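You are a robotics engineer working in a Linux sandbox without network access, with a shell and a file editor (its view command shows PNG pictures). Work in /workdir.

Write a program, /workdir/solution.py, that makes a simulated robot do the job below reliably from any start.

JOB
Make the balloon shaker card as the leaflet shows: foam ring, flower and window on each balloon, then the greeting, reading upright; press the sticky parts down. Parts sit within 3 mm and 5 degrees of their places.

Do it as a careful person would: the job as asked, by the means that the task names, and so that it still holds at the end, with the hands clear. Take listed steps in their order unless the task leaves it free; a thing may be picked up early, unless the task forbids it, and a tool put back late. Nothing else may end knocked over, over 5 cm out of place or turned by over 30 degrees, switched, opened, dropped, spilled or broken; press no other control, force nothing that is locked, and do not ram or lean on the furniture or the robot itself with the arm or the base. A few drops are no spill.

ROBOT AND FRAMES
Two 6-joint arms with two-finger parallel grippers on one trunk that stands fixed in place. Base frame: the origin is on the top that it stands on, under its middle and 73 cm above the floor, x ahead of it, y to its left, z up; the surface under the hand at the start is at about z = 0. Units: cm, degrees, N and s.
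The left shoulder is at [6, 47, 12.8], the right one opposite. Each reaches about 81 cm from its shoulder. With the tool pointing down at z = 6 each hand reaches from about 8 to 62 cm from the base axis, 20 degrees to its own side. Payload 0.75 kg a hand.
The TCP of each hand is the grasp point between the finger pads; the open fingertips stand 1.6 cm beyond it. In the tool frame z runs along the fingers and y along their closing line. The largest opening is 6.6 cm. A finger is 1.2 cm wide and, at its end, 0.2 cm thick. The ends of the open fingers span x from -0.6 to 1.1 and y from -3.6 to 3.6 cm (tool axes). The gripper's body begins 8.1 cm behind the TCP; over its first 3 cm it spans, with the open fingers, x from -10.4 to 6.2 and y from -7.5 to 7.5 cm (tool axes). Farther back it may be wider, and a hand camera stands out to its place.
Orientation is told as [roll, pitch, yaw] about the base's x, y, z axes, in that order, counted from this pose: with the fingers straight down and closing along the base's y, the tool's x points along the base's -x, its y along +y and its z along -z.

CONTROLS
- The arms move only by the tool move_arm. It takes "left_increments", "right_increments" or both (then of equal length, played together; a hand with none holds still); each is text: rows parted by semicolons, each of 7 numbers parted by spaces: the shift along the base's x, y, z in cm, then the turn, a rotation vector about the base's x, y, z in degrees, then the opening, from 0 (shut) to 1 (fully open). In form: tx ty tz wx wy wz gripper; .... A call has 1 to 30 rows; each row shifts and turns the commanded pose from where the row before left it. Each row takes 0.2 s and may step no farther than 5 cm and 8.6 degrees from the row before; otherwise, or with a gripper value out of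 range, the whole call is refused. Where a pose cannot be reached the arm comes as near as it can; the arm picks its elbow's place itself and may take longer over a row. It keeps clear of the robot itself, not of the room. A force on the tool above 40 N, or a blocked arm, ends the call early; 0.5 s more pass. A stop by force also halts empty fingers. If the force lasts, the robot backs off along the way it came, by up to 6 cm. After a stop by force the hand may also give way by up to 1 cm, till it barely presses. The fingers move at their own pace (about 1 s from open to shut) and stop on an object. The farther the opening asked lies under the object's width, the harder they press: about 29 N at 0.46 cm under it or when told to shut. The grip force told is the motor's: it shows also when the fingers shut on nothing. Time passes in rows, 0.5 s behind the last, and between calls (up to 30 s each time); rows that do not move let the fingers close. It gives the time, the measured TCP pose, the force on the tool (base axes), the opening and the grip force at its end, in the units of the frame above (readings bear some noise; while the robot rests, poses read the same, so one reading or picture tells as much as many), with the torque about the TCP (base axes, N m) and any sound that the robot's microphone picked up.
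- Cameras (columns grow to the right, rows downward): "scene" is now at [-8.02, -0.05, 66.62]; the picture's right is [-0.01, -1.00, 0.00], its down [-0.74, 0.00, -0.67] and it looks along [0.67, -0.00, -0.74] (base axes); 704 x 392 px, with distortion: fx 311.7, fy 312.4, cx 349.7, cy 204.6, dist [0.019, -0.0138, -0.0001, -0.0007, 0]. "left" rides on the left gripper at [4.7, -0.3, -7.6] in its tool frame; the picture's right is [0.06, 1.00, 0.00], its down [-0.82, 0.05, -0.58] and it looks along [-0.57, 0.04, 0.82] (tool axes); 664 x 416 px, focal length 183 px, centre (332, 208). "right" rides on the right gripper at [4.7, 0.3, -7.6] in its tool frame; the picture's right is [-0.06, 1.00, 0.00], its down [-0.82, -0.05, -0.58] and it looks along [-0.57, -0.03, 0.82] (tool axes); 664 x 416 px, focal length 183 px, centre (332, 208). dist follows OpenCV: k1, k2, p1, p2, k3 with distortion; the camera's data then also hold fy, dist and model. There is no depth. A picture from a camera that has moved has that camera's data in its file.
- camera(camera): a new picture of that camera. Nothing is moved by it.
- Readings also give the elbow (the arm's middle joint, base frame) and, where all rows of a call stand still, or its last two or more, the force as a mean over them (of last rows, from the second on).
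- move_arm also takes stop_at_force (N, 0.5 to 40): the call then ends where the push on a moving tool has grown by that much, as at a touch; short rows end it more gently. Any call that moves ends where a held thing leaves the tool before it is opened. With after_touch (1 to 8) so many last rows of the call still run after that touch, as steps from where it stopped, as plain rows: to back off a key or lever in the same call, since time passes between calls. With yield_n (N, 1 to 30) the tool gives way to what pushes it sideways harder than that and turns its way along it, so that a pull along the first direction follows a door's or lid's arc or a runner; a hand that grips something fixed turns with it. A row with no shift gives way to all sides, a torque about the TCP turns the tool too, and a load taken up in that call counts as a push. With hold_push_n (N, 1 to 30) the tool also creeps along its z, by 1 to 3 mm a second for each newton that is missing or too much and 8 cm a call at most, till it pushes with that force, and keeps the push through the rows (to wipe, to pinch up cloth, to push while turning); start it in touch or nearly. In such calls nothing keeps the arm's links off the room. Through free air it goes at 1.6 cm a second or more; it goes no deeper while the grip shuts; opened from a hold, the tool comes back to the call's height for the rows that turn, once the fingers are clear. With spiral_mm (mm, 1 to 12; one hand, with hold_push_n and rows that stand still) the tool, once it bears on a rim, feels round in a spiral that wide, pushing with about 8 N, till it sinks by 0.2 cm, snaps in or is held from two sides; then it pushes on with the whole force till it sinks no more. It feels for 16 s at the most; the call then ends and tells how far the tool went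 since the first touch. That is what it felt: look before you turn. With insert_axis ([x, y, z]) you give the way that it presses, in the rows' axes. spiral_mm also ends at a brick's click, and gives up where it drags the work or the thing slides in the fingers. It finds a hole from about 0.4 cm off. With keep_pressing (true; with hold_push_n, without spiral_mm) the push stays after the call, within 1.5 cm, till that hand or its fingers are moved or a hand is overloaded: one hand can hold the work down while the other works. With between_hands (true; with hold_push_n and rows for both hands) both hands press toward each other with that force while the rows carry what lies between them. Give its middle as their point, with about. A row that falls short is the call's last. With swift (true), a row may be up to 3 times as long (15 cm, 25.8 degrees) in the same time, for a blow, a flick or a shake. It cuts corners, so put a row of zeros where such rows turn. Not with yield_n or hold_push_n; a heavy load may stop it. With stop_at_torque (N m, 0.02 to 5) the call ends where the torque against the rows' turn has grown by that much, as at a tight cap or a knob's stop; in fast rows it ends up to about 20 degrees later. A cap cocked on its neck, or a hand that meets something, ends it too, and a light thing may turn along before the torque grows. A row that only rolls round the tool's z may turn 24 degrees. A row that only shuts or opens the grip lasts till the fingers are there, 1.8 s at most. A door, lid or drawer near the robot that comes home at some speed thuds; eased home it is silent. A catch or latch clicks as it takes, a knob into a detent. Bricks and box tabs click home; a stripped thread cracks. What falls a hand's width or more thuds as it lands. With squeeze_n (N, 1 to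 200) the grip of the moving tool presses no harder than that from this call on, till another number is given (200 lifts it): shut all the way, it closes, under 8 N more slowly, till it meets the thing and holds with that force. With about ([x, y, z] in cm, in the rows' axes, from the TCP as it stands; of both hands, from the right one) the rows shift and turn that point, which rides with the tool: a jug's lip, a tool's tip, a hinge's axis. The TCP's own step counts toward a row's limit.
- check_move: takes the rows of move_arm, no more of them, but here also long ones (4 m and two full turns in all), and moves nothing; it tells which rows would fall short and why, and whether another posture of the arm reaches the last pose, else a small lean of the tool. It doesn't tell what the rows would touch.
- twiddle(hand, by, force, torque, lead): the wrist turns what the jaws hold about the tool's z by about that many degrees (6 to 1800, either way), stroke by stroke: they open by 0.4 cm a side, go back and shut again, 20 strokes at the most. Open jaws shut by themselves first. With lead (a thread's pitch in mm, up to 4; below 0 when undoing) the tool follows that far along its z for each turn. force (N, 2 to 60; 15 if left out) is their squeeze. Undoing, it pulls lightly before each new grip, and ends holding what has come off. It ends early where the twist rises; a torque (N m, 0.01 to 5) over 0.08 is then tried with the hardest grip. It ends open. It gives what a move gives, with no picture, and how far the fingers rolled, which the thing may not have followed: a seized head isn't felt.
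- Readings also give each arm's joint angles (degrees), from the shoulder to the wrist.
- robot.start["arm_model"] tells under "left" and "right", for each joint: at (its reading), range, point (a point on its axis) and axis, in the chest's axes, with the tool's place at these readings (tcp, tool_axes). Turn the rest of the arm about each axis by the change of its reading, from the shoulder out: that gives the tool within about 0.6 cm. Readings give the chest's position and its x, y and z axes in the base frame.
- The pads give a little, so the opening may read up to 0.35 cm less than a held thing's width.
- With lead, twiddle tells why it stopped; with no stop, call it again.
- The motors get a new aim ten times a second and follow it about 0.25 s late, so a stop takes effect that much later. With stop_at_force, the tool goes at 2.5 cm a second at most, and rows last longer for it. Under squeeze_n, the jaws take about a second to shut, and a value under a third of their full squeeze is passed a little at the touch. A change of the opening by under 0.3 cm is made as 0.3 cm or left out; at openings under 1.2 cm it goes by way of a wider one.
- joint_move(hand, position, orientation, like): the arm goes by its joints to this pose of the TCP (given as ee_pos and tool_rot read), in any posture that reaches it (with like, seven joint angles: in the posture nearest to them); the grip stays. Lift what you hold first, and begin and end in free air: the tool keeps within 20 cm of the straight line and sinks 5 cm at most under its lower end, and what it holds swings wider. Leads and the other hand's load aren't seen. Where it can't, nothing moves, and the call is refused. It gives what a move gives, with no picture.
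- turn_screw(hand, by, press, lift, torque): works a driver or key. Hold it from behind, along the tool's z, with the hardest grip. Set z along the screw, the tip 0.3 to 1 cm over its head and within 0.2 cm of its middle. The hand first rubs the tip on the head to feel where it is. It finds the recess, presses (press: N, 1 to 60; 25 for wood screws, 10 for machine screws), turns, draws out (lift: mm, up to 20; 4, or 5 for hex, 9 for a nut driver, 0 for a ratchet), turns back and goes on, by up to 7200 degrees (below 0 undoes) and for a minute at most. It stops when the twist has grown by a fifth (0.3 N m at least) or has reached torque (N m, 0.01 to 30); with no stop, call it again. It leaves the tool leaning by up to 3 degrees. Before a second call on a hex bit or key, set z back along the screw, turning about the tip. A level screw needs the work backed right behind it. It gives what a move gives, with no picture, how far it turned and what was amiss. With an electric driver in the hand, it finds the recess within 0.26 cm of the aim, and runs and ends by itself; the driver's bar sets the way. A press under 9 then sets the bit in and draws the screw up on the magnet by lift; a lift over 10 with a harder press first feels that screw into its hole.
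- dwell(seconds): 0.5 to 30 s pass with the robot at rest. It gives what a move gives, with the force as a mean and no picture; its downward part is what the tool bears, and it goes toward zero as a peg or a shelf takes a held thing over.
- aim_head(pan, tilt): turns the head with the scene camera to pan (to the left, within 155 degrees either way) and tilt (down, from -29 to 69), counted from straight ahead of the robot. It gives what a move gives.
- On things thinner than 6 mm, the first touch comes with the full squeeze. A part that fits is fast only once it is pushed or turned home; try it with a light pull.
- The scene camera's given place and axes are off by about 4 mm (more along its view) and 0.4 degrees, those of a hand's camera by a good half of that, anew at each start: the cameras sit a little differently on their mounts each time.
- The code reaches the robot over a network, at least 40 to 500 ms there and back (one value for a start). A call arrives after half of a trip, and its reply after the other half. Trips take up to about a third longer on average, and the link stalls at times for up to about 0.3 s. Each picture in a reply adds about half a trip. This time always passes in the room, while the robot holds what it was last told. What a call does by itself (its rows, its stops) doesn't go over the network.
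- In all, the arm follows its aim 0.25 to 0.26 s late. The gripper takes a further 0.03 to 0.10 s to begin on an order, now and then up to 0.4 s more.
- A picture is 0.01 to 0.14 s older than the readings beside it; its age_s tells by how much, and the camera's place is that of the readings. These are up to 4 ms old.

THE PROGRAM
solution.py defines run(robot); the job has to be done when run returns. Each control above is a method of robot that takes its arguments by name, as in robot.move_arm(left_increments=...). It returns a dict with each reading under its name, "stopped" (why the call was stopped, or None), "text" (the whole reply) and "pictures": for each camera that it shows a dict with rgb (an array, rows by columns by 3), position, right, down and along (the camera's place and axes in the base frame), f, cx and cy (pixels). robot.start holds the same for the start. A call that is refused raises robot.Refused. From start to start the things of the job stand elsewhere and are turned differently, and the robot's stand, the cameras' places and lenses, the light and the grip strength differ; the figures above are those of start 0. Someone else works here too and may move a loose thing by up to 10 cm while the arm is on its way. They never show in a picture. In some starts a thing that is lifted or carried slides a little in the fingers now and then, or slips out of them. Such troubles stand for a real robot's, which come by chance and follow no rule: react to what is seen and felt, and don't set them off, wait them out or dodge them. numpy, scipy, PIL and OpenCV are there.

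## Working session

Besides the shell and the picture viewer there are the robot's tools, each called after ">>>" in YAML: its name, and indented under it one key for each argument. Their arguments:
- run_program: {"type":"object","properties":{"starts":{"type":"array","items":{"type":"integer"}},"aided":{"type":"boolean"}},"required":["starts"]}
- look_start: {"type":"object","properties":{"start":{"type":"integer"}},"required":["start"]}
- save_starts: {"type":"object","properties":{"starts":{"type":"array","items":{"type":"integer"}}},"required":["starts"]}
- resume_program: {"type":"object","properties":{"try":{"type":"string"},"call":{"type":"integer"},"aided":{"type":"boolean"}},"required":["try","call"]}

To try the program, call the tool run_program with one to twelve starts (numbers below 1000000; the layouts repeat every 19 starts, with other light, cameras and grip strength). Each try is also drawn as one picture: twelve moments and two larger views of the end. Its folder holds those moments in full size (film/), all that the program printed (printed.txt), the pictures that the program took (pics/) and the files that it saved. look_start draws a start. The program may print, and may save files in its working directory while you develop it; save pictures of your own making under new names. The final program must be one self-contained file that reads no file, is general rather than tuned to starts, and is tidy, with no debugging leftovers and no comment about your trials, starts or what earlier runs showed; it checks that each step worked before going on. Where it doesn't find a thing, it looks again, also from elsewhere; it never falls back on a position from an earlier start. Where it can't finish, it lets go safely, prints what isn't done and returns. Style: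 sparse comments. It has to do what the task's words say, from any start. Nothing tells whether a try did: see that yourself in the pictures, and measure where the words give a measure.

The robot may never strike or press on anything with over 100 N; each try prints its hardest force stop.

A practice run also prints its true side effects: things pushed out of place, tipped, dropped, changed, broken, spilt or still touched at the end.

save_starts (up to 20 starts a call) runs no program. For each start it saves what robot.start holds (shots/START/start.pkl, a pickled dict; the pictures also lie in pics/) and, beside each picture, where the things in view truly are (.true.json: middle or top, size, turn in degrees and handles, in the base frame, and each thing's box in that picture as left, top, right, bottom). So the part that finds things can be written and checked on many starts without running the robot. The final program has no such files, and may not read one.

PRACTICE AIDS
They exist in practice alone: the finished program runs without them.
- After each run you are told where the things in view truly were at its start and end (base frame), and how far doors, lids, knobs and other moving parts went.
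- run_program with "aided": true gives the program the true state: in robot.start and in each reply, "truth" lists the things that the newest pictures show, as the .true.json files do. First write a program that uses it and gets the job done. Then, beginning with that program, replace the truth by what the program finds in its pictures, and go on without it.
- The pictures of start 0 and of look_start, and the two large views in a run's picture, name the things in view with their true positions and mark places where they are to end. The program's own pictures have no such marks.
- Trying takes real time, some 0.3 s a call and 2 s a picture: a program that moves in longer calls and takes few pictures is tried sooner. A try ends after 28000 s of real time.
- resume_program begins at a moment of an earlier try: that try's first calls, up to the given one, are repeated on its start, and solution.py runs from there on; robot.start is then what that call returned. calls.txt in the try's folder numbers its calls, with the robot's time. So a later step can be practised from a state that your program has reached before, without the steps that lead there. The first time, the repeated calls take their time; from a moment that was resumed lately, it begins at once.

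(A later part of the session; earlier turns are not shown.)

```bash
cd /workdir/dev; cat src/g_job.py src/z_dev.py
```

```text
# ---------------------------------------------------------------- the job

GRIP_HEIGHT = {"ring": 0.15, "flower": 0.07, "window": -0.24, "greeting": 0.07}  # fingertips over the underside
GRIP_LEEWAY = {"ring": 0.15, "flower": 0.03, "window": 0.08, "greeting": 0.08}  # how much higher they may be
SQUEEZE = 4.0
RING_SQUASH = 0.3
RELEASE_GAP = 0.4
PRESS_FORCE = 14.0
PLACE_TOLERANCE, TURN_TOLERANCE = 0.3, 5.0
ATTEMPTS = 7
LEANS = range(0, 36, 4)


@dataclass
class Grip:
    """A way to take a part."""
    hand: Hand
    heading: float  # the part's yaw, as far as its symmetry allows
    tip: np.ndarray  # the fingertips in the part's frame
    opening: float = MAX_OPENING

    def on(self, part):
        spin = self.heading - yaw_of(part.pose)
        spin -= wrap(spin, part.period) if part.period else 0
        return levelled(part.pose, 25) @ flat((0, 0, 0), spin) @ self.tip


class Job:
    def __init__(self, robot):
        self.robot = robot
        self.board = Board()
        self.hands = [Hand(robot, side, self.board) for side in ("left", "right")]
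        self.done = []

    def use(self, hand):
        for other in self.hands:
            if other is not hand:
                other.park()

    def by_distance(self, frame):
        where = apply(self.board.frame, frame[:3, 3])
        return sorted(self.hands, key=lambda hand: norm(where - hand.chain.points[0]))

    def twist(self, part):
        """The turn that the part needs on its way to the card."""
        return wrap(yaw_of(self.board.card) - yaw_of(part.pose), part.period) if part.period else 0.0

    def misfit(self, part):
        """How far the part lies from its place, as a share of what is allowed."""
        home = self.board.home(part)
        return max(apart(part.pose, home) / PLACE_TOLERANCE, abs(self.twist(part)) / TURN_TOLERANCE,
                   tilt_of(part.pose) / (2 * TURN_TOLERANCE))

    # ------------------------------------------------------------ finding

    def overviews(self):
        """Views of the scene camera from several directions, with the card masked."""
        for pan, tilt in ((0, 58), (18, 52), (-18, 52), (0, 45)):
            self.use(None)
            self.robot.aim_head(pan=pan, tilt=tilt)
            with suppress(Trouble):
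                view = self.board.find(self.robot.camera(camera="scene")["pictures"]["scene"])
                view.hide(apply(self.board.card, CARD_RIM[:, 0]))
                yield view

    def survey(self):
        """Finds the parts, the white rings last, which are the easiest to mistake."""
        for view in self.overviews():
            for part in reversed(self.board.parts):
                if part.pose is None or part.astray:
                    part.pose, score = find_part(view, part, UP * STAND_Z, MAT_HALF - 1, 5.0)
                    log("say", "survey", part.name, part.pose[:3, 3], score)
                    part.astray = score < 0.17
                if not part.astray:
                    view.hide(apply(part.pose, part.rim()))
            if not any(part.astray for part in self.board.parts):
                break
        if self.board.card is None:
            raise Trouble("the mat with the card is not in sight")

    def locate(self, view, part, span):
        """Measures a part that lies near its last known pose."""
        if part.astray:
            fitted, share = self.board.recognise(view, part, part.pose[:3, 3], span)
        else:
            yaws = yaw_of(part.pose) + np.arange(-12.0, 13.0, 4.0)
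            guess, _ = find_part(view, part, part.pose[:3, 3], (span, span), 10.0, yaws)
            fitted, share = fit_part(view, part, on_petals(view, part, guess), LEVEL_PRIOR)
        log("part", part.name, "astray" if part.astray else "lie", fitted, 0, share)
        if share < (0.25 if part.stand is not None and not part.astray else 0.36):
            raise Trouble("it is not where it was expected")
        part.pose = fitted
        if part.kind == "greeting" and share > 0.7 and reads_backward(view, part):
            part.pose = fitted @ flat((0, 0, 0), 180)

    def look_at(self, spot):
        """A view of a spot on the board, through the open fingers of the nearest hand."""
        for lean, hand in product(LEANS, self.by_distance(flat(spot))):
            tip = level((*spot[:2], TRAVEL_Z), -67.5 * hand.outward, lean)
            if hand.reaches(tip):
                self.use(hand)
                hand.rise()
                hand.travel(tip)
                hand.set_opening(MAX_OPENING)
                return hand.look()
        raise Trouble("it lies out of reach")

    def whereabouts(self, part):
        """Where to look for a part: back along its way, where the scene camera suspects it, then on the card."""
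        last = part.pose[:3, 3]
        origin = last if part.stand is None else part.stand[:3, 3]
        yield from np.linspace(last, origin, 1 + round(norm((last - origin)[:2]) / 6))
        ruled_out = [apply(other.pose, other.rim()) for other in self.board.parts if not other.astray]
        for view in self.overviews():
            for outline in ruled_out:
                view.hide(outline)
            suspect, _ = find_part(view, part, UP * (MAT_Z + STAND_Z) / 2, MAT_HALF, 5.0)
            ruled_out.append(apply(suspect, part.rim()))
            yield suspect[:3, 3]
        yield from apply(self.board.card, list(product((-3, 3), (-6, 0, 6), (0,))))

    def search(self, part):
        """Finds a part that has been dropped or moved."""
        best = 0.3, None
        for spot in self.whereabouts(part):
            with suppress(Trouble):
                view = self.look_at(spot)
                for offset in product((0, -4, 4), (0, -4, 4), (0,)):
                    found, share = self.board.recognise(view, part, spot + offset, 2.2)
                    best = max(best, (share, found), key=lambda option: option[0])
            log("say", "search", part.name, spot, best[0], best[1] is not None and best[1][:3, 3])
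            if best[0] > 0.45:
                break
        if best[1] is None:
            raise Trouble("it is nowhere to be seen")
        part.pose = best[1]
        self.locate(self.look_at(part.pose[:3, 3]), part, 1.0)

    # ------------------------------------------------------------ handling

    def crowding(self, part, grip):
        """How deep the fingers would stand in other things, point by point."""
        inner, outer = part.half - 0.05, grip.opening / 2
        section = [(inner, 0), (outer, 0), (outer + 0.25, 0), (outer + 0.4, -0.45)]
        points = [(x, side * y, z) for x, side, (y, z) in product(np.linspace(-0.55, 0.55, 5), (1, -1), section)]
        points = apply(grip.on(part), points)
        return np.maximum(self.board.surface(points, part) - points[:, 2], 0)

    def grips(self, part):
        """The grips with which a hand can take a part to its place, the most upright first."""
        if part.kind == "greeting":
            angles, spins, shifts = (90, -90), (0,), (0, 1.5, -1.5)
        else:
            angles, spins, shifts = (67.5, 90, 45), (0, 45, -45, 90, -90), (0, 0.25, -0.25)
        home = self.board.home(part)
        for lean, spin, angle, hand in product(LEANS, spins, angles, self.by_distance(part.pose)):
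            heading = yaw_of(home) - self.twist(part) + spin
            # Leaning fingers hold the part near their lowest corners.
            tip = level(UP * GRIP_HEIGHT[part.kind], -hand.outward * angle, lean)
            tip = tip @ pose(pos=(-0.35 * min(lean / 20, 1), 0, 0))
            if hand.reaches(home @ tip) and hand.reaches(Grip(hand, heading, tip).on(part)):
                for spread, shift in product((1.2, 0.7, 0.35), shifts):
                    shifted = flat(turn(UP * yaw_of(tip))[:, 0] * shift) @ tip
                    yield Grip(hand, heading, shifted, min(2 * part.half + spread, MAX_OPENING))

    def plan(self, part):
        """The first grip that leaves the fingers clear of other things, or else the least crowded."""
        options = []
        for grip in self.grips(part):
            depths = self.crowding(part, grip)
            lift = min(depths.max(), GRIP_LEEWAY[part.kind])
            grip.tip = raised(grip.tip, lift)
            options.append((np.maximum(depths - lift, 0).mean(), grip))
            if options[-1][0] == 0:
                break
        if not options:
            raise Trouble("no hand can take it to its place")
        cost, grip = min(options, key=lambda option: option[0])
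        log("say", "plan", part.name, grip.hand.side, yaw_of(grip.tip), tilt_of(grip.tip), grip.heading, grip.tip[:3, 3], grip.opening, cost, len(options))
        return grip

    def approach(self, part):
        """Plans a grip and brings its hand over the part, anew if the part lies otherwise than was thought."""
        for _ in range(3):
            grip, thought = self.plan(part), part.pose
            self.use(grip.hand)
            grip.hand.travel(grip.on(part))
            grip.hand.set_opening(grip.opening)
            self.locate(grip.hand.look(), part, 2.0 if part.stand is None else 1.0)
            if abs(wrap(yaw_of(part.pose) - yaw_of(thought))) < 90 and not (
                    part.astray and apart(part.pose, thought) > 0.3):
                break
        if part.stand is None and abs(part.pose[2, 3] - STAND_Z) < 0.1:
            part.stand = part.pose
        return grip

    def pick(self, part):
        grip = self.approach(part)
        hand = grip.hand
        hand.go(hand.hover(grip.on(part), 1.0), speed=1.0)
        self.locate(hand.look(), part, 0.5)
        tip = grip.on(part)
        ends = apply(tip, list(product((-0.5, 0.5), (-grip.opening / 2, grip.opening / 2), (0,))))
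        room = max((ends[:, 2] - self.board.surface(ends, part)).min(), 0)
        hand.settle(tip, min(0.1, (grip.opening - 2 * part.half) / 6), 0.06 if room < 0.1 else 0.09, room)

        hand.set_opening(2 * part.half - RING_SQUASH if part.kind == "ring" else 0, SQUEEZE)
        log("say", "closed", hand.width)
        if abs(hand.width - 2 * part.half) > 0.5:
            raise Trouble("the fingers have missed it")
        if not part.period:
            part.pose = part.pose @ flat((0, 0, 0), yaw_of(hand.tip) - yaw_of(part.pose))
        hand.load, hand.held = part, inv(hand.tip) @ raised(part.pose, 0.12 * (part.kind == "ring"))
        hand.held[1, 3] = 0
        hand.source = hand.tip
        from_card = self.board.on_card(part.pose[:3, 3], part.half)
        hand.rise(hand.tip[2, 3] + 1.1 if from_card else TRAVEL_Z)
        hand.inspect()
        if from_card and self.board.card_off > 0.4:
            hand.settle(hand.source, 0.2, 0.15, 0.1)
            hand.load = None
            raise Trouble("the card comes up with it")
        return grip

    def place(self, part, grip):
        """Lets a part go from just above its place, so that nothing sticks before it has been checked."""
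        hand = grip.hand

        def goal():
            home = self.board.home(part)
            tip = home @ grip.tip
            if part.period:
                tip = flat((0, 0, 0), wrap(yaw_of(home) - yaw_of(tip @ hand.held), part.period)) @ tip
            tip[:3, 3] += home[:3, 3] - (tip @ hand.held)[:3, 3]
            sag = home[2, 3] - apply(tip @ hand.held, part.rim())[:, 2].min()
            floor = CARD_Z + (RING_THICK - 0.25 if part.kind == "flower" else 0)
            return raised(tip, RELEASE_GAP + max(floor - apply(tip, (0.49, 0, 0))[2], sag - 0.05, 0))

        if apart(goal(), hand.tip) > 1.5 or norm(gap(goal(), hand.tip)[3:]) > 10:
            hand.rise()
            hand.travel(goal())
            hand.inspect()
            if self.board.card_off > 1:
                raise Trouble("the card is not where it was")
            hand.go(hand.hover(goal(), 1.0), speed=1.0)
        hand.settle(hand.hover(goal(), 0.35), 0.12, 0.2, RELEASE_GAP + 0.35, sink=0.3)
        hand.inspect()
        for _ in range(4):
            hand.settle(goal(), 0.07, 0.14, RELEASE_GAP, sink=RELEASE_GAP)
            hand.inspect()
            miss = hand.miss(goal())
            log("say", "down", miss)
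            if norm(miss[:2]) < 0.13 and abs(miss[5]) < 2.5:
                break
        part.pose, part.astray = flat(part.pose[:3, 3], yaw_of(part.pose)), False
        part.pose[2, 3] = self.board.home(part)[2, 3]
        hand.set_opening(2 * part.half + (0.3 if part.kind == "flower" else 0.7))
        hand.load = None
        hand.rise(4.5)
        self.locate(hand.look(), part, 0.8)
        log("say", "PLACED", part.name, apart(part.pose, self.board.home(part)), self.twist(part))

    def press(self, part):
        """Presses a part down at four spots, with the fingertips on the foam."""
        hand = self.by_distance(part.pose)[0]
        if part.kind == "greeting":
            strokes = [(0, 6.2), (0, 2.0)]
        else:
            across = 2 * part.hole + 0.3
            strokes = [(-90 * hand.outward, across), (0, across)]
        self.use(hand)
        for yaw, opening in strokes:
            def goal():
                return level(part.pose[:3, 3] + UP * (part.thick + 0.1), yaw_of(self.board.card) + yaw)

            hand.travel(goal())
            hand.go(hand.hover(goal(), 1.4), speed=1.5)
            hand.set_opening(opening)
            self.locate(hand.look(), part, 0.5)
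            hand.settle(goal(), 0.1, 0.1, 0.1)
            force = hand.push(PRESS_FORCE)
            log("say", "PRESS", part.name, force)
            hand.rise(4.2)
            if force < PRESS_FORCE - 2:
                raise Trouble("the press was too light")
        self.locate(hand.look(), part, 0.5)

    def persist(self, part, step):
        """Repeats a step that fails, each time with empty hands and after a search for the part."""
        for attempt in range(ATTEMPTS):
            try:
                if self.board.card_off > 1:
                    next(self.overviews(), None)
                if part.astray:
                    self.search(part)
                return step(part)
            except (Trouble, self.robot.Refused) as trouble:
                print(f"{part.name}: {trouble}")
                log("say", "TROUBLE", part.name, str(trouble))
                part.astray = True
                for hand in self.hands:
                    hand.let_go()
        raise Trouble(f"the {part.name} could not be mounted")

    def mount(self, part):
        """Brings a part to its place, and takes it up again while it lies amiss."""
        for allowed in (0.7, 0.85, 0.95, 0.95) if part.kind != "flower" else (0.85, 0.95, 0.95):
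            if self.misfit(part) < allowed:
                break
            self.place(part, self.pick(part))
        if self.misfit(part) > 2:
            raise Trouble("it does not stay in its place")
        part.pose, part.astray = at_height(levelled(part.pose), self.board.home(part)[2, 3]), False

    def run(self):
        self.survey()
        for part in self.board.parts:
            self.persist(part, self.mount)
            if part.kind != "flower":
                self.persist(part, self.press)
            log("say", "DONE", part.name, self.misfit(part))
            if self.misfit(part) < 1:
                self.done.append(part)

    def finish(self):
        """Lets go, takes the hands away and tells how the card stands."""
        for hand in self.hands:
            hand.let_go()
        for hand in sorted(self.hands, key=lambda hand: hand.tip[2, 3]):
            with suppress(Trouble, self.robot.Refused):
                hand.park()
        undone = [part.name for part in self.board.parts if part not in self.done]
        print("Not in place: " + ", ".join(undone) if undone else "The card is finished.")


def run(robot):
    job = Job(robot)
    try:
        job.run()
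    except (Trouble, robot.Refused) as trouble:
        print(f"Stopped: {trouble}")
    finally:
        job.finish()


import pickle, traceback, os, copy
LOG = []
np.set_printoptions(precision=2, suppress=True, linewidth=200)
def log(*a):
    LOG.append(a)
    if a[0] == 'say': OUT.append(' '.join(fmt(x) for x in a[1:]))
OUT = []
CKPT = {}
def fmt(x): return ' '.join(map(fmt, x)) if isinstance(x, tuple) else f'{x:.2f}' if isinstance(x, float) else str(x)
class Proxy:
    def __init__(s, r): s.r, s.n, s.start, s.Refused, s.cut = r, 0, r.start, r.Refused, None
    def __getattr__(s, k):
        def f(**a):
            s.n += 1
            if s.cut and k == 'move_arm':
                key = next(x for x in a if 'increments' in x); rows = [r.split() for r in a[key].split(';')]
                if norm(np.array(rows, float)[:, :2].sum(0)) > 3:
                    for r in rows[int(s.cut[0] * len(rows)):]: r[6] = f'{s.cut[1]:.3f}'
                    a[key], s.cut = ';'.join(map(' '.join, rows)), None
            s.last = getattr(s.r, k)(**a)
            return s.last
        return f
def snap(job, tag):
    b = job.board
    CKPT.setdefault(tag, copy.deepcopy(dict(n=job.robot.n, board={k: v for k, v in vars(b).items() if k != 'parts'}, parts=[vars(p) for p in b.parts],
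        hands=[{k: (v.name if k == 'load' and v else v) for k, v in vars(h).items() if k not in ('robot', 'board', 'chain')} for h in job.hands])))
def restore(robot, run, tag):
    c = pickle.load(open(f'/workdir/runs/{run}/ckpt.pkl', 'rb'))
    robot.start, c = c['start'], c[tag]
    robot.n = c['n']
    job = Job(robot)
    vars(job.board).update(c['board'])
    for p, d in zip(job.board.parts, c['parts']): vars(p).update(d)
    for h, d in zip(job.hands, c['hands']):
        vars(h).update(d); h.load = next((p for p in job.board.parts if p.name == h.load), None)
    return job
def hook(name):
    real = getattr(Job, name)
    def f(self, part, *a, **k):
        snap(self, f'{name} {part.name} {self.robot.n}'); log('say', f'== {name} {part.name} {self.robot.n}')
        return real(self, part, *a, **k)
    setattr(Job, name, f)
for name in ('mount', 'search', 'press'): hook(name)
def state(board): return copy.deepcopy([vars(p) for p in board.parts])
DROP = eval(open('/workdir/dev/DROP.txt').read()) if os.path.exists('/workdir/dev/DROP.txt') else None
real_travel = Hand.travel
dropped, rng = set(), None
def travel(self, tip):
    global rng
    rng = rng or np.random.default_rng(int(abs(self.robot.start['left_ee_pos'][1]) * 1000))
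    part = self.load
    if DROP and part and part.name not in dropped and any(w in part.name for w in DROP):
        dropped.add(part.name)
        self.robot.cut = rng.uniform(0.2, 0.72), min((self.width + 0.9) / MAX_OPENING, 1.0)
        log('say', 'DROPPED', part.name, self.robot.cut[0])
        real_travel(self, tip)
        self.set_opening(self.grip * MAX_OPENING, SQUEEZE)
    else:
        real_travel(self, tip)
Hand.travel = travel
def truth(hand, *words):
    return [(t['name'][:14], t['centre'], t['yaw'], t['tilt']) for t in hand.robot.last.get('truth') or [] if any(w in t['name'] for w in words)]
real_print = print
def print(*a):
    if os.path.exists('/workdir/dev/EXP.py') or ':' not in a[0] or a[0][0].isupper(): real_print(*a)
real_run = run
def run(robot):
    robot = Proxy(robot)
    try:
        if os.path.exists('/workdir/dev/EXP.py'):
            exec(open('/workdir/dev/EXP.py').read(), {**globals(), 'robot': robot})
        else:
            real_run(robot)
    except Exception:
        OUT.append(traceback.format_exc()); print(OUT[-1][-400:])
    finally:
        CKPT['start'] = {k: v for k, v in robot.start.items() if k != 'truth'}
        pickle.dump(LOG, open('log.pkl', 'wb')); pickle.dump(CKPT, open('ckpt.pkl', 'wb')); open('say.txt', 'w').write('\n'.join(OUT) + '\n')
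```

```bash
cd /workdir/dev; cat src/c_vision.py src/d_board.py
```

```text
# ---------------------------------------------------------------- vision

FIXED = 0.01  # prior for what is known not to change
LEVEL_PRIOR = [0.3, 0.3, FIXED, FIXED, FIXED, 5]
TILTED_PRIOR = [0.3, 0.3, 0.2, 8, 8, 5]
WIDE_REACHES = (8, 5, 3, 2, 2)
COLOURED_LAYER = {"flower": (0.14, 0.2), "greeting": (0.22, 0.25)}  # heights over the underside


def camera_pose(picture):
    axes = np.transpose([picture["right"], picture["down"], picture["along"]])
    return pose(Rotation.from_matrix(axes).as_matrix(), picture["position"])


class View:
    """A picture, with its camera's pose in the board frame."""

    def __init__(self, picture, camera):
        self.rgb = np.asarray(picture["rgb"], np.float32)
        self.focal = np.array([picture["f"], picture.get("fy", picture["f"])])
        self.centre = np.array([picture["cx"], picture["cy"]]) - 0.5
        self.dist = picture.get("dist")
        self.camera = camera
        self.free = np.ones(self.rgb.shape[:2], np.uint8)

    def project(self, points, camera=None):
        camera = self.camera if camera is None else camera
        local = (points - camera[:3, 3]) @ camera[:3, :3]
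        xy = local[..., :2] / np.maximum(local[..., 2:], 0.05)
        if self.dist is not None:
            r2 = np.minimum((xy ** 2).sum(-1, keepdims=True), 3.0)
            xy = xy * (1 + self.dist[0] * r2 + self.dist[1] * r2 ** 2)
        return xy * self.focal + self.centre

    def sample(self, uv, image=None):
        image = self.rgb if image is None else image
        grid = np.clip(uv, -9, 9999).astype(np.float32).reshape(len(uv), -1, 2)
        return cv2.remap(image, grid, None, cv2.INTER_LINEAR).reshape(uv.shape[:-1] + image.shape[2:])

    def sees(self, uv):
        return self.sample(uv, self.free) > 0

    def hide(self, points, margin=3):
        outline = np.clip(self.project(points), -5000, 5000).astype(np.int32)
        cv2.fillPoly(self.free, [outline], 0)
        cv2.polylines(self.free, [outline], True, 0, 2 * margin)

    def balance(self, points):
        """Scales the colours so that the mat at these points is mid grey."""
        uv = self.project(points)
        seen = self.sample(uv)[self.sees(uv)]
        if len(seen) > 10:
            tints = tint_of(seen)
            alike = norm(tints[:, None] - tints, axis=-1) < 0.025
            self.rgb = self.rgb * (130 / (np.median(seen[alike[alike.sum(1).argmax()]], axis=0) + 1))

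    def match(self, measure, depth, centre, span, size, scale, yaws=(0.0,)):
        """Slides a shape over a level plane; returns its best pose and how far it stands out there."""
        band = 0.25 + 1.5 / scale
        rim = int((size + band) * scale)
        x, y = (np.arange(-n, n + 1) / scale for n in (np.multiply(span, scale).astype(int) + rim))
        points = np.stack(np.meshgrid(x, y, [0], indexing="ij"), -1)[:, :, 0] + centre
        uv = self.project(points)
        seen = self.sees(uv).astype(np.float32)
        image = measure(self.sample(uv)) * seen
        stencil = np.stack(np.mgrid[-rim:rim + 1, -rim:rim + 1], -1) / scale

        def mean(mask):
            mask = mask.astype(np.float32) / np.float32(mask.sum())
            total, cover = (cv2.matchTemplate(layer, mask, cv2.TM_CCORR) for layer in (image, seen))
            return total / np.where(cover > 0.5, cover, np.nan)

        best, found = -1.0, flat(centre)
        for yaw in yaws:
            outside = depth(stencil @ turn(UP * yaw)[:2, :2])
            inner, outer = mean((outside < 0) & (outside > -2 * band)), mean((outside > 0.1) & (outside < band))
            score = np.nan_to_num((inner - outer) / (np.abs(inner) + np.abs(outer) + 0.3), nan=-1)
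            i, j = np.unravel_index(score.argmax(), score.shape)
            if score[i, j] > best:
                best, found = score[i, j], flat(points[i + rim, j + rim], yaw)
        return found, float(best)

    def seek(self, uv, reach, respond):
        """Looks across each point of a projected outline for the peak of respond(colour profile)."""
        tangent = uv[:, 1] - uv[:, 0]
        tangent /= norm(tangent, axis=1, keepdims=True) + 1e-9
        normal = tangent[:, ::-1] * [-1, 1]
        offsets = np.arange(-2 * reach - 8, 2 * reach + 9) / 2
        across = uv[:, :1] + offsets[:, None] * normal[:, None]
        profile = sum(self.sample(across + k * tangent[:, None]) for k in (-1, 0, 1)) / 3
        free = cv2.erode(self.sample(across, self.free), np.ones((1, 7), np.uint8))
        response = (respond(profile) * free)[:, 7:-7]
        best = response[:, 1:-1].argmax(1) + 1
        a, b, c = (response[np.arange(len(uv)), best + k] for k in (-1, 0, 1))
        peak = (b >= a) & (b >= c) & (a > 0) & (c > 0)
        offset = offsets[7:-7][best] + 0.25 * (a - c) / np.minimum(a - 2 * b + c, -1e-6) * peak
        return normal, offset, np.clip(b, 0, 1) * peak


def slope(signal, sigma=1.5):
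    return gaussian_filter1d(signal, sigma, axis=1, order=1) * sigma * 2.5


def ridge(signal):
    middle = gaussian_filter1d(signal, 1.3, axis=1)
    left, right = np.roll(middle, 5, 1), np.roll(middle, -5, 1)
    return middle - (left + right) / 2 - np.abs(left - right) * 0.3


def soft(response, half):
    response = np.maximum(response, 0)
    return response / (response + half)


def blueness(rgb):
    return np.log((rgb[..., 2] + 10) / (rgb[..., 0] + 10))


def lightness(rgb):
    return np.log(np.clip(rgb.mean(-1), 100, 220))


def mat_rim(profile):
    return soft(-slope(blueness(profile), 2.0) - 0.15, 0.4)


def bright_rim(profile):
    grey = profile.mean(-1)
    return soft(-slope(grey) / (gaussian_filter1d(grey, 4, axis=1) + 10) - 0.1, 0.4)


def dark_rim(profile):
    grey = profile.mean(-1)
    return soft(slope(grey) / (gaussian_filter1d(grey, 4, axis=1) + 10) - 0.1, 0.4)


def light_line(profile):
    grey = profile.mean(-1)
    return soft(ridge(grey) / (gaussian_filter1d(grey, 6, axis=1) + 10) - 0.015, 0.06)


def align(view, features, prior, reaches):
    """Fits a small motion so that outlines fall on their edges in the picture.

    A feature is (outline, respond, place), where place(points, step) projects points under the motion;
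    prior is the motion's expected size. Returns the motion and, for each feature, how many of its points
    were in view and how many found their edge.
    """
    step = np.zeros(len(prior))
    stiffness = np.diag(1 / np.square(prior))
    seen, found = np.zeros((2, len(features)))
    for reach in reaches:
        rows = []
        for index, (outline, respond, place) in enumerate(features):
            uv = place(outline, step)
            keep = view.sees(uv[:, 0]) if len(uv) else []
            seen[index] = np.sum(keep)
            if seen[index]:
                normal, offset, weight = view.seek(uv[keep], reach, respond)
                moved = [place(outline[keep, 0], step + 0.01 * e) - uv[keep, 0] for e in np.eye(len(step))]
                jacobian = (np.array(moved) * normal).sum(-1).T / 0.01
                rows.append(np.column_stack([jacobian, offset, weight, np.full(len(offset), index)]))
        if not rows:
            break
        rows = np.concatenate(rows)
        jacobian, (offset, weight, owner) = rows[:, :-3], rows[:, -3:].T
        change = np.zeros(len(step))
        for scale in np.geomspace(reach / 2, max(reach / 8, 0.35), 8):
            w = weight / (1 + ((offset - jacobian @ change) / scale) ** 2) ** 2
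            change = np.linalg.solve(jacobian.T @ (jacobian * w[:, None]) + stiffness,
                                     jacobian.T @ (w * offset) - stiffness @ step)
        step += change
        hits = (np.abs(offset - jacobian @ change) < 0.7) & (weight > 0.15)
        found = np.bincount(owner[hits].astype(int), minlength=len(features))
    return step, seen, found


def fit_part(view, part, guess, prior, reaches=(5, 3, 2, 2), squash=0.0, axes=np.eye(3)):
    """Refines a part's pose on its silhouette; also returns the share of the outline that fits."""
    def moved(step):
        return nudge(guess, (step.reshape(2, 3) @ axes.T).ravel())

    def colour_edge(profile):
        grey = profile.mean(-1)
        change = norm(slope(profile - 0.7 * grey[..., None]), axis=-1) / (gaussian_filter1d(grey, 6, axis=1) + 10)
        like = gaussian_filter1d(part.likeness(profile), 1.0, axis=1)
        return soft(change - 0.015, 0.12) * soft(np.roll(like, 3, 1) - 0.6 * np.roll(like, -4, 1), 0.03)

    def place(points, step):
        return view.project(apply(moved(step), points))

    layer = COLOURED_LAYER.get(part.kind, (0, part.thick))
    bottom, top = (part.outline() * [1 + squash / 2, 1 - squash, 1] + UP * z for z in layer)
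    outward = np.cross(bottom[:, 1] - bottom[:, 0], UP) / norm(bottom[:, 1] - bottom[:, 0], axis=1)[:, None]
    sight = apply(inv(guess), view.camera[:3, 3]) - bottom[:, 0]
    wall = (sight * outward).sum(-1) / norm(sight, axis=1)
    features = [(np.where(wall[:, None, None] > 0, bottom, top), colour_edge, place)]
    if part.kind == "ring":
        features.append((top[wall > 0.25], bright_rim, place))
    step, seen, found = align(view, features, prior, reaches)
    return moved(step), found[0] / max(seen[0], 0.4 * len(top))


def find_part(view, part, centre, span, scale, yaws=None):
    """Searches around centre for a part that lies level; returns its rough pose and a score."""
    if part.kind != "greeting":
        yaws = (0.0,)
    elif yaws is None:
        yaws = np.arange(-90.0, 90.0, 6.0)
    size = np.hypot(part.half, part.half_length)
    top, score = view.match(part.likeness, part.depth, centre + UP * part.thick * 0.6, span, size, scale, yaws)
    return raised(top, -part.thick * 0.6), score


def on_petals(view, part, guess):
    """Turns a flower's guessed pose onto its petals."""
    if part.kind != "flower":
        return guess
    rim = arc(0.93 * part.half, UP * part.thick * 0.6, count=96)[:, 0]
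    uv = view.project(apply(guess, rim))
    like = part.likeness(view.sample(uv))
    seen = view.sees(uv)
    wave = ((like - (like * seen).sum() / max(seen.sum(), 1)) * seen * np.exp(8j * np.arctan2(rim[:, 1], rim[:, 0])))
    return guess @ flat((0, 0, 0), np.angle(wave.sum(), deg=True) / 8)


def reads_backward(view, part):
    """Tells by the gap between the greeting's words, which lies before its middle."""
    x, y = np.meshgrid(np.linspace(-0.25, 0.25, 7), np.linspace(-1.0, 1.0, 41))
    uv = view.project(apply(part.pose, np.stack([x, y, np.full_like(x, part.thick)], -1)))
    ink = gaussian_filter1d(view.sample(uv)[..., 0].mean(1), 2.0)
    return view.sees(uv).all() and ink[:20].min() < 0.8 * ink[21:].min()


class Board:
    """The cutting mat in the base frame, with the card and the parts on it."""

    def __init__(self):
        self.frame = np.eye(4)
        self.card = None
        self.card_off = 0.0  # how far from its known pose the last hand view showed it
        self.parts = kit()

    def home(self, part):
        return self.card @ pose(pos=part.place)

    def on_card(self, points, margin=0.0):
        return (np.abs(apply(inv(self.card), points)[..., :2]) < CARD_HALF + margin).all(-1)

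    def surface(self, points, without):
        """The height of whatever lies under these points, but for one part."""
        height = np.where(self.on_card(points), CARD_Z, MAT_Z)
        for part in self.parts:
            if part.stand is not None:
                inside = -part.beyond(apply(inv(part.stand), points)[..., :2])
                boss = 0.2 * (part.kind == "ring") * (inside > 0.6)
                height = np.maximum(height, (STAND_Z + boss) * (inside > 0.3))
            if part is not without and part.pose is not None:
                top = part.pose[2, 3] + part.thick
                height = np.maximum(height, top * part.covers(apply(inv(part.pose), points)[..., :2]))
        return height

    def rest(self, part, frame):
        """The pose in which a part comes to lie when it is let down from a level pose."""
        grid = np.mgrid[-22:23, -22:23].reshape(2, -1).T * part.reach / 22
        xy = grid[part.covers(grid)]
        heights = self.surface(apply(frame, np.c_[xy, np.zeros(len(xy))]), part)
        along_x, along_y, z = linprog([0, 0, 1], -np.c_[xy, np.ones(len(xy))], -heights, bounds=(None, None)).x
        return at_height(frame, z) @ pose(turn(np.degrees(np.arctan([along_y, -along_x, 0]))))

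    def recognise(self, view, part, centre, span):
        """Finds a part that may lie tilted and at any height; returns its pose and the share of it that fits."""
        found, score = find_part(view, part, np.r_[centre[:2], np.clip(centre[2], MAT_Z, STAND_Z)], (span, span), 7.0)
        if score < 0.05:
            return found, 0.0
        eye = view.camera[:3, 3]
        sight = (found[:3, 3] - eye) / (found[2, 3] - eye[2])
        heading = yaw_of(part.pose) + wrap(yaw_of(found) - yaw_of(part.pose), 180)

        def level_at(z):
            return flat(eye + sight * (z - eye[2]), heading)

        levels = [CARD_Z if self.on_card(found[:3, 3]) else MAT_Z] + [STAND_Z] * (part.stand is None)
        guesses = [level_at(z) for z in levels]
        fits = [fit_part(view, part, on_petals(view, part, guess), LEVEL_PRIOR) for guess in guesses]
        for z in np.arange(MAT_Z, STAND_Z + 0.7, 0.15):
            lying = self.rest(part, level_at(z))
            if abs(lying[2, 3] - z) < 0.16 and all(norm(gap(lying, other)) > 0.3 for other in guesses):
                guesses.append(lying)
        for guess in guesses:
            fitted, share = fit_part(view, part, on_petals(view, part, guess), TILTED_PRIOR, WIDE_REACHES)
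            lying = self.rest(part, flat(fitted[:3, 3], yaw_of(fitted)))
            lying[:2, 3] += sight[:2] * (lying[2, 3] - fitted[2, 3])
            settled, settled_share = fit_part(view, part, lying, LEVEL_PRIOR)
            fits.append((settled, settled_share) if settled_share > share - 0.05 else (fitted, share - 0.05))
        return max(fits, key=lambda fit: fit[1])

    def find(self, picture):
        """Finds the mat and the card in a picture of the scene camera; returns that view."""
        def box(half):
            return lambda xy: (np.abs(xy) - half).max(-1)

        view = View(picture, camera_pose(picture))
        mat, _ = view.match(blueness, box(MAT_HALF), np.array([35, 0, MAT_Z]), (20, 30), norm(MAT_HALF), 1.0,
                            np.arange(-45.0, 46.0, 1.5))
        camera = inv(at_height(mat, 0)) @ view.camera
        rim = MAT_RIM, mat_rim, lambda points, step: view.project(points, nudge(camera, step))
        step, seen, found = align(view, [rim], [1, 1, 0.5, 0.3, 0.3, 1], [8, 4, 2, 2])
        log("mat", step, seen, found)
        if found[0] < 0.35 * len(MAT_RIM):
            raise Trouble("the cutting mat is not in sight")
        view.camera = nudge(camera, step)
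        frame = camera_pose(picture) @ inv(view.camera)
        frame = flat(apply(frame, UP * MAT_Z) * [1, 1, 0], yaw_of(frame))
        if self.card is None or norm(gap(frame, self.frame)) > 1.5:
            self.frame = frame
        view.balance(MAT_GRID[:, 0] + [0.9, 0.9, 0])

        card, _ = view.match(lightness, box(CARD_HALF), UP * CARD_Z, MAT_HALF - 5, norm(CARD_HALF), 3.0,
                             np.arange(-90.0, 90.0, 3.0))
        rim = CARD_RIM, bright_rim, lambda points, step: view.project(apply(nudge(card, step), points))
        step, seen, found = align(view, [rim], [0.5, 0.5, 0.01, 0.01, 0.01, 2], [3, 2, 2])
        log("card", 0, card[:2, 3], yaw_of(card), step, seen, found)
        if found[0] < 0.4 * len(CARD_RIM):
            raise Trouble("the card is not in sight")
        ways = [flat(nudge(card, step)[:3, 3], yaw_of(card) + step[5] + yaw) for yaw in (0, 180)]
        if self.card is None:
            self.card = max(ways, key=lambda way: self.pinkness(view, way))
        card = min(ways, key=lambda way: norm(gap(way, self.card)))
        if self.card_off > 1 or apart(card, self.card) > 1:
            self.move_card(card)
        return view

    def move_card(self, card):
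        for part in self.parts:
            if part.pose is not None and self.on_card(part.pose[:3, 3]):
                part.pose = card @ inv(self.card) @ part.pose
        self.card, self.card_off = card, 0.0

    def pinkness(self, view, card):
        largest = self.parts[0]
        points = apply(card, arc(largest.half / 2, largest.place)[:, 0])
        return np.median(tint_of(view.sample(view.project(points)))[:, 0])

    def track(self, view):
        """Corrects a hand camera's pose on the mat's grid and rim, and the card's pose with it."""
        def fit(camera, wide):
            def on_mat(points, step):
                return view.project(points, nudge(camera, step[:6]))

            def on_card(points, step):
                return on_mat(apply(self.card @ flat((*step[6:8], 0), step[8]), points), step)

            def near(outline, distance):
                return outline[norm(outline[:, 0] - camera[:3, 3], axis=1) < distance]

            prior = [0.8, 0.8, 0.8, 3, 3, 3]
            if wide:
                features = [(near(MAT_RIM, 60), mat_rim, on_mat), (CARD_RIM, bright_rim, on_card)]
                step, _, _ = align(view, features, prior + [0.01] * 3, [30, 20, 10, 5, 3])
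                return fit(nudge(camera, step[:6]), False)
            grid = near(MAT_GRID[~self.on_card(MAT_GRID[:, 0], 0.6)], 2.2 * (camera[2, 3] - MAT_Z))
            features = [(grid, light_line, on_mat), (near(MAT_RIM, 40), mat_rim, on_mat),
                        (CARD_RIM, bright_rim, on_card)]
            step, seen, found = align(view, features, prior + [0.07, 0.07, 0.25], [7, 4, 2, 2])
            return found.sum(), nudge(camera, step[:6]), step[6:], seen, found

        support, camera, shift, seen, found = max((fit(view.camera, wide) for wide in (False, True)),
                                                  key=lambda result: result[0])
        log("track", seen, found, shift)
        if support < max(60, 0.25 * seen.sum()):
            raise Trouble("the hand camera has lost the mat")
        view.camera = camera
        if seen[2] > 50 and norm(camera[:3, 3] - self.card[:3, 3]) < 22:
            self.card_off = 0.0 if found[2] > 0.4 * seen[2] else self.card_offset(view)
            if found[2] > 50:
                self.card = self.card @ flat((*shift[:2], 0), shift[2])
        points = MAT_GRID[:, 0] + [0.9, 0.9, 0]
        view.balance(points[~self.on_card(points, 1.0) & (norm(points - camera[:3, 3], axis=1) < 25)])

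    def card_offset(self, view):
        """How far the card has been lifted or shifted; infinite if it does not show nearby."""
        rim = CARD_RIM, bright_rim, lambda points, step: view.project(apply(nudge(self.card, step), points))
        step, seen, found = align(view, [rim], [0.3, 0.3, 0.3, 2, 2, 1], [16, 8, 4, 2, 2])
        log("say", "card offset", step, seen, found)
        return norm(step[:3]) if found[0] > 0.4 * seen[0] else np.inf
```

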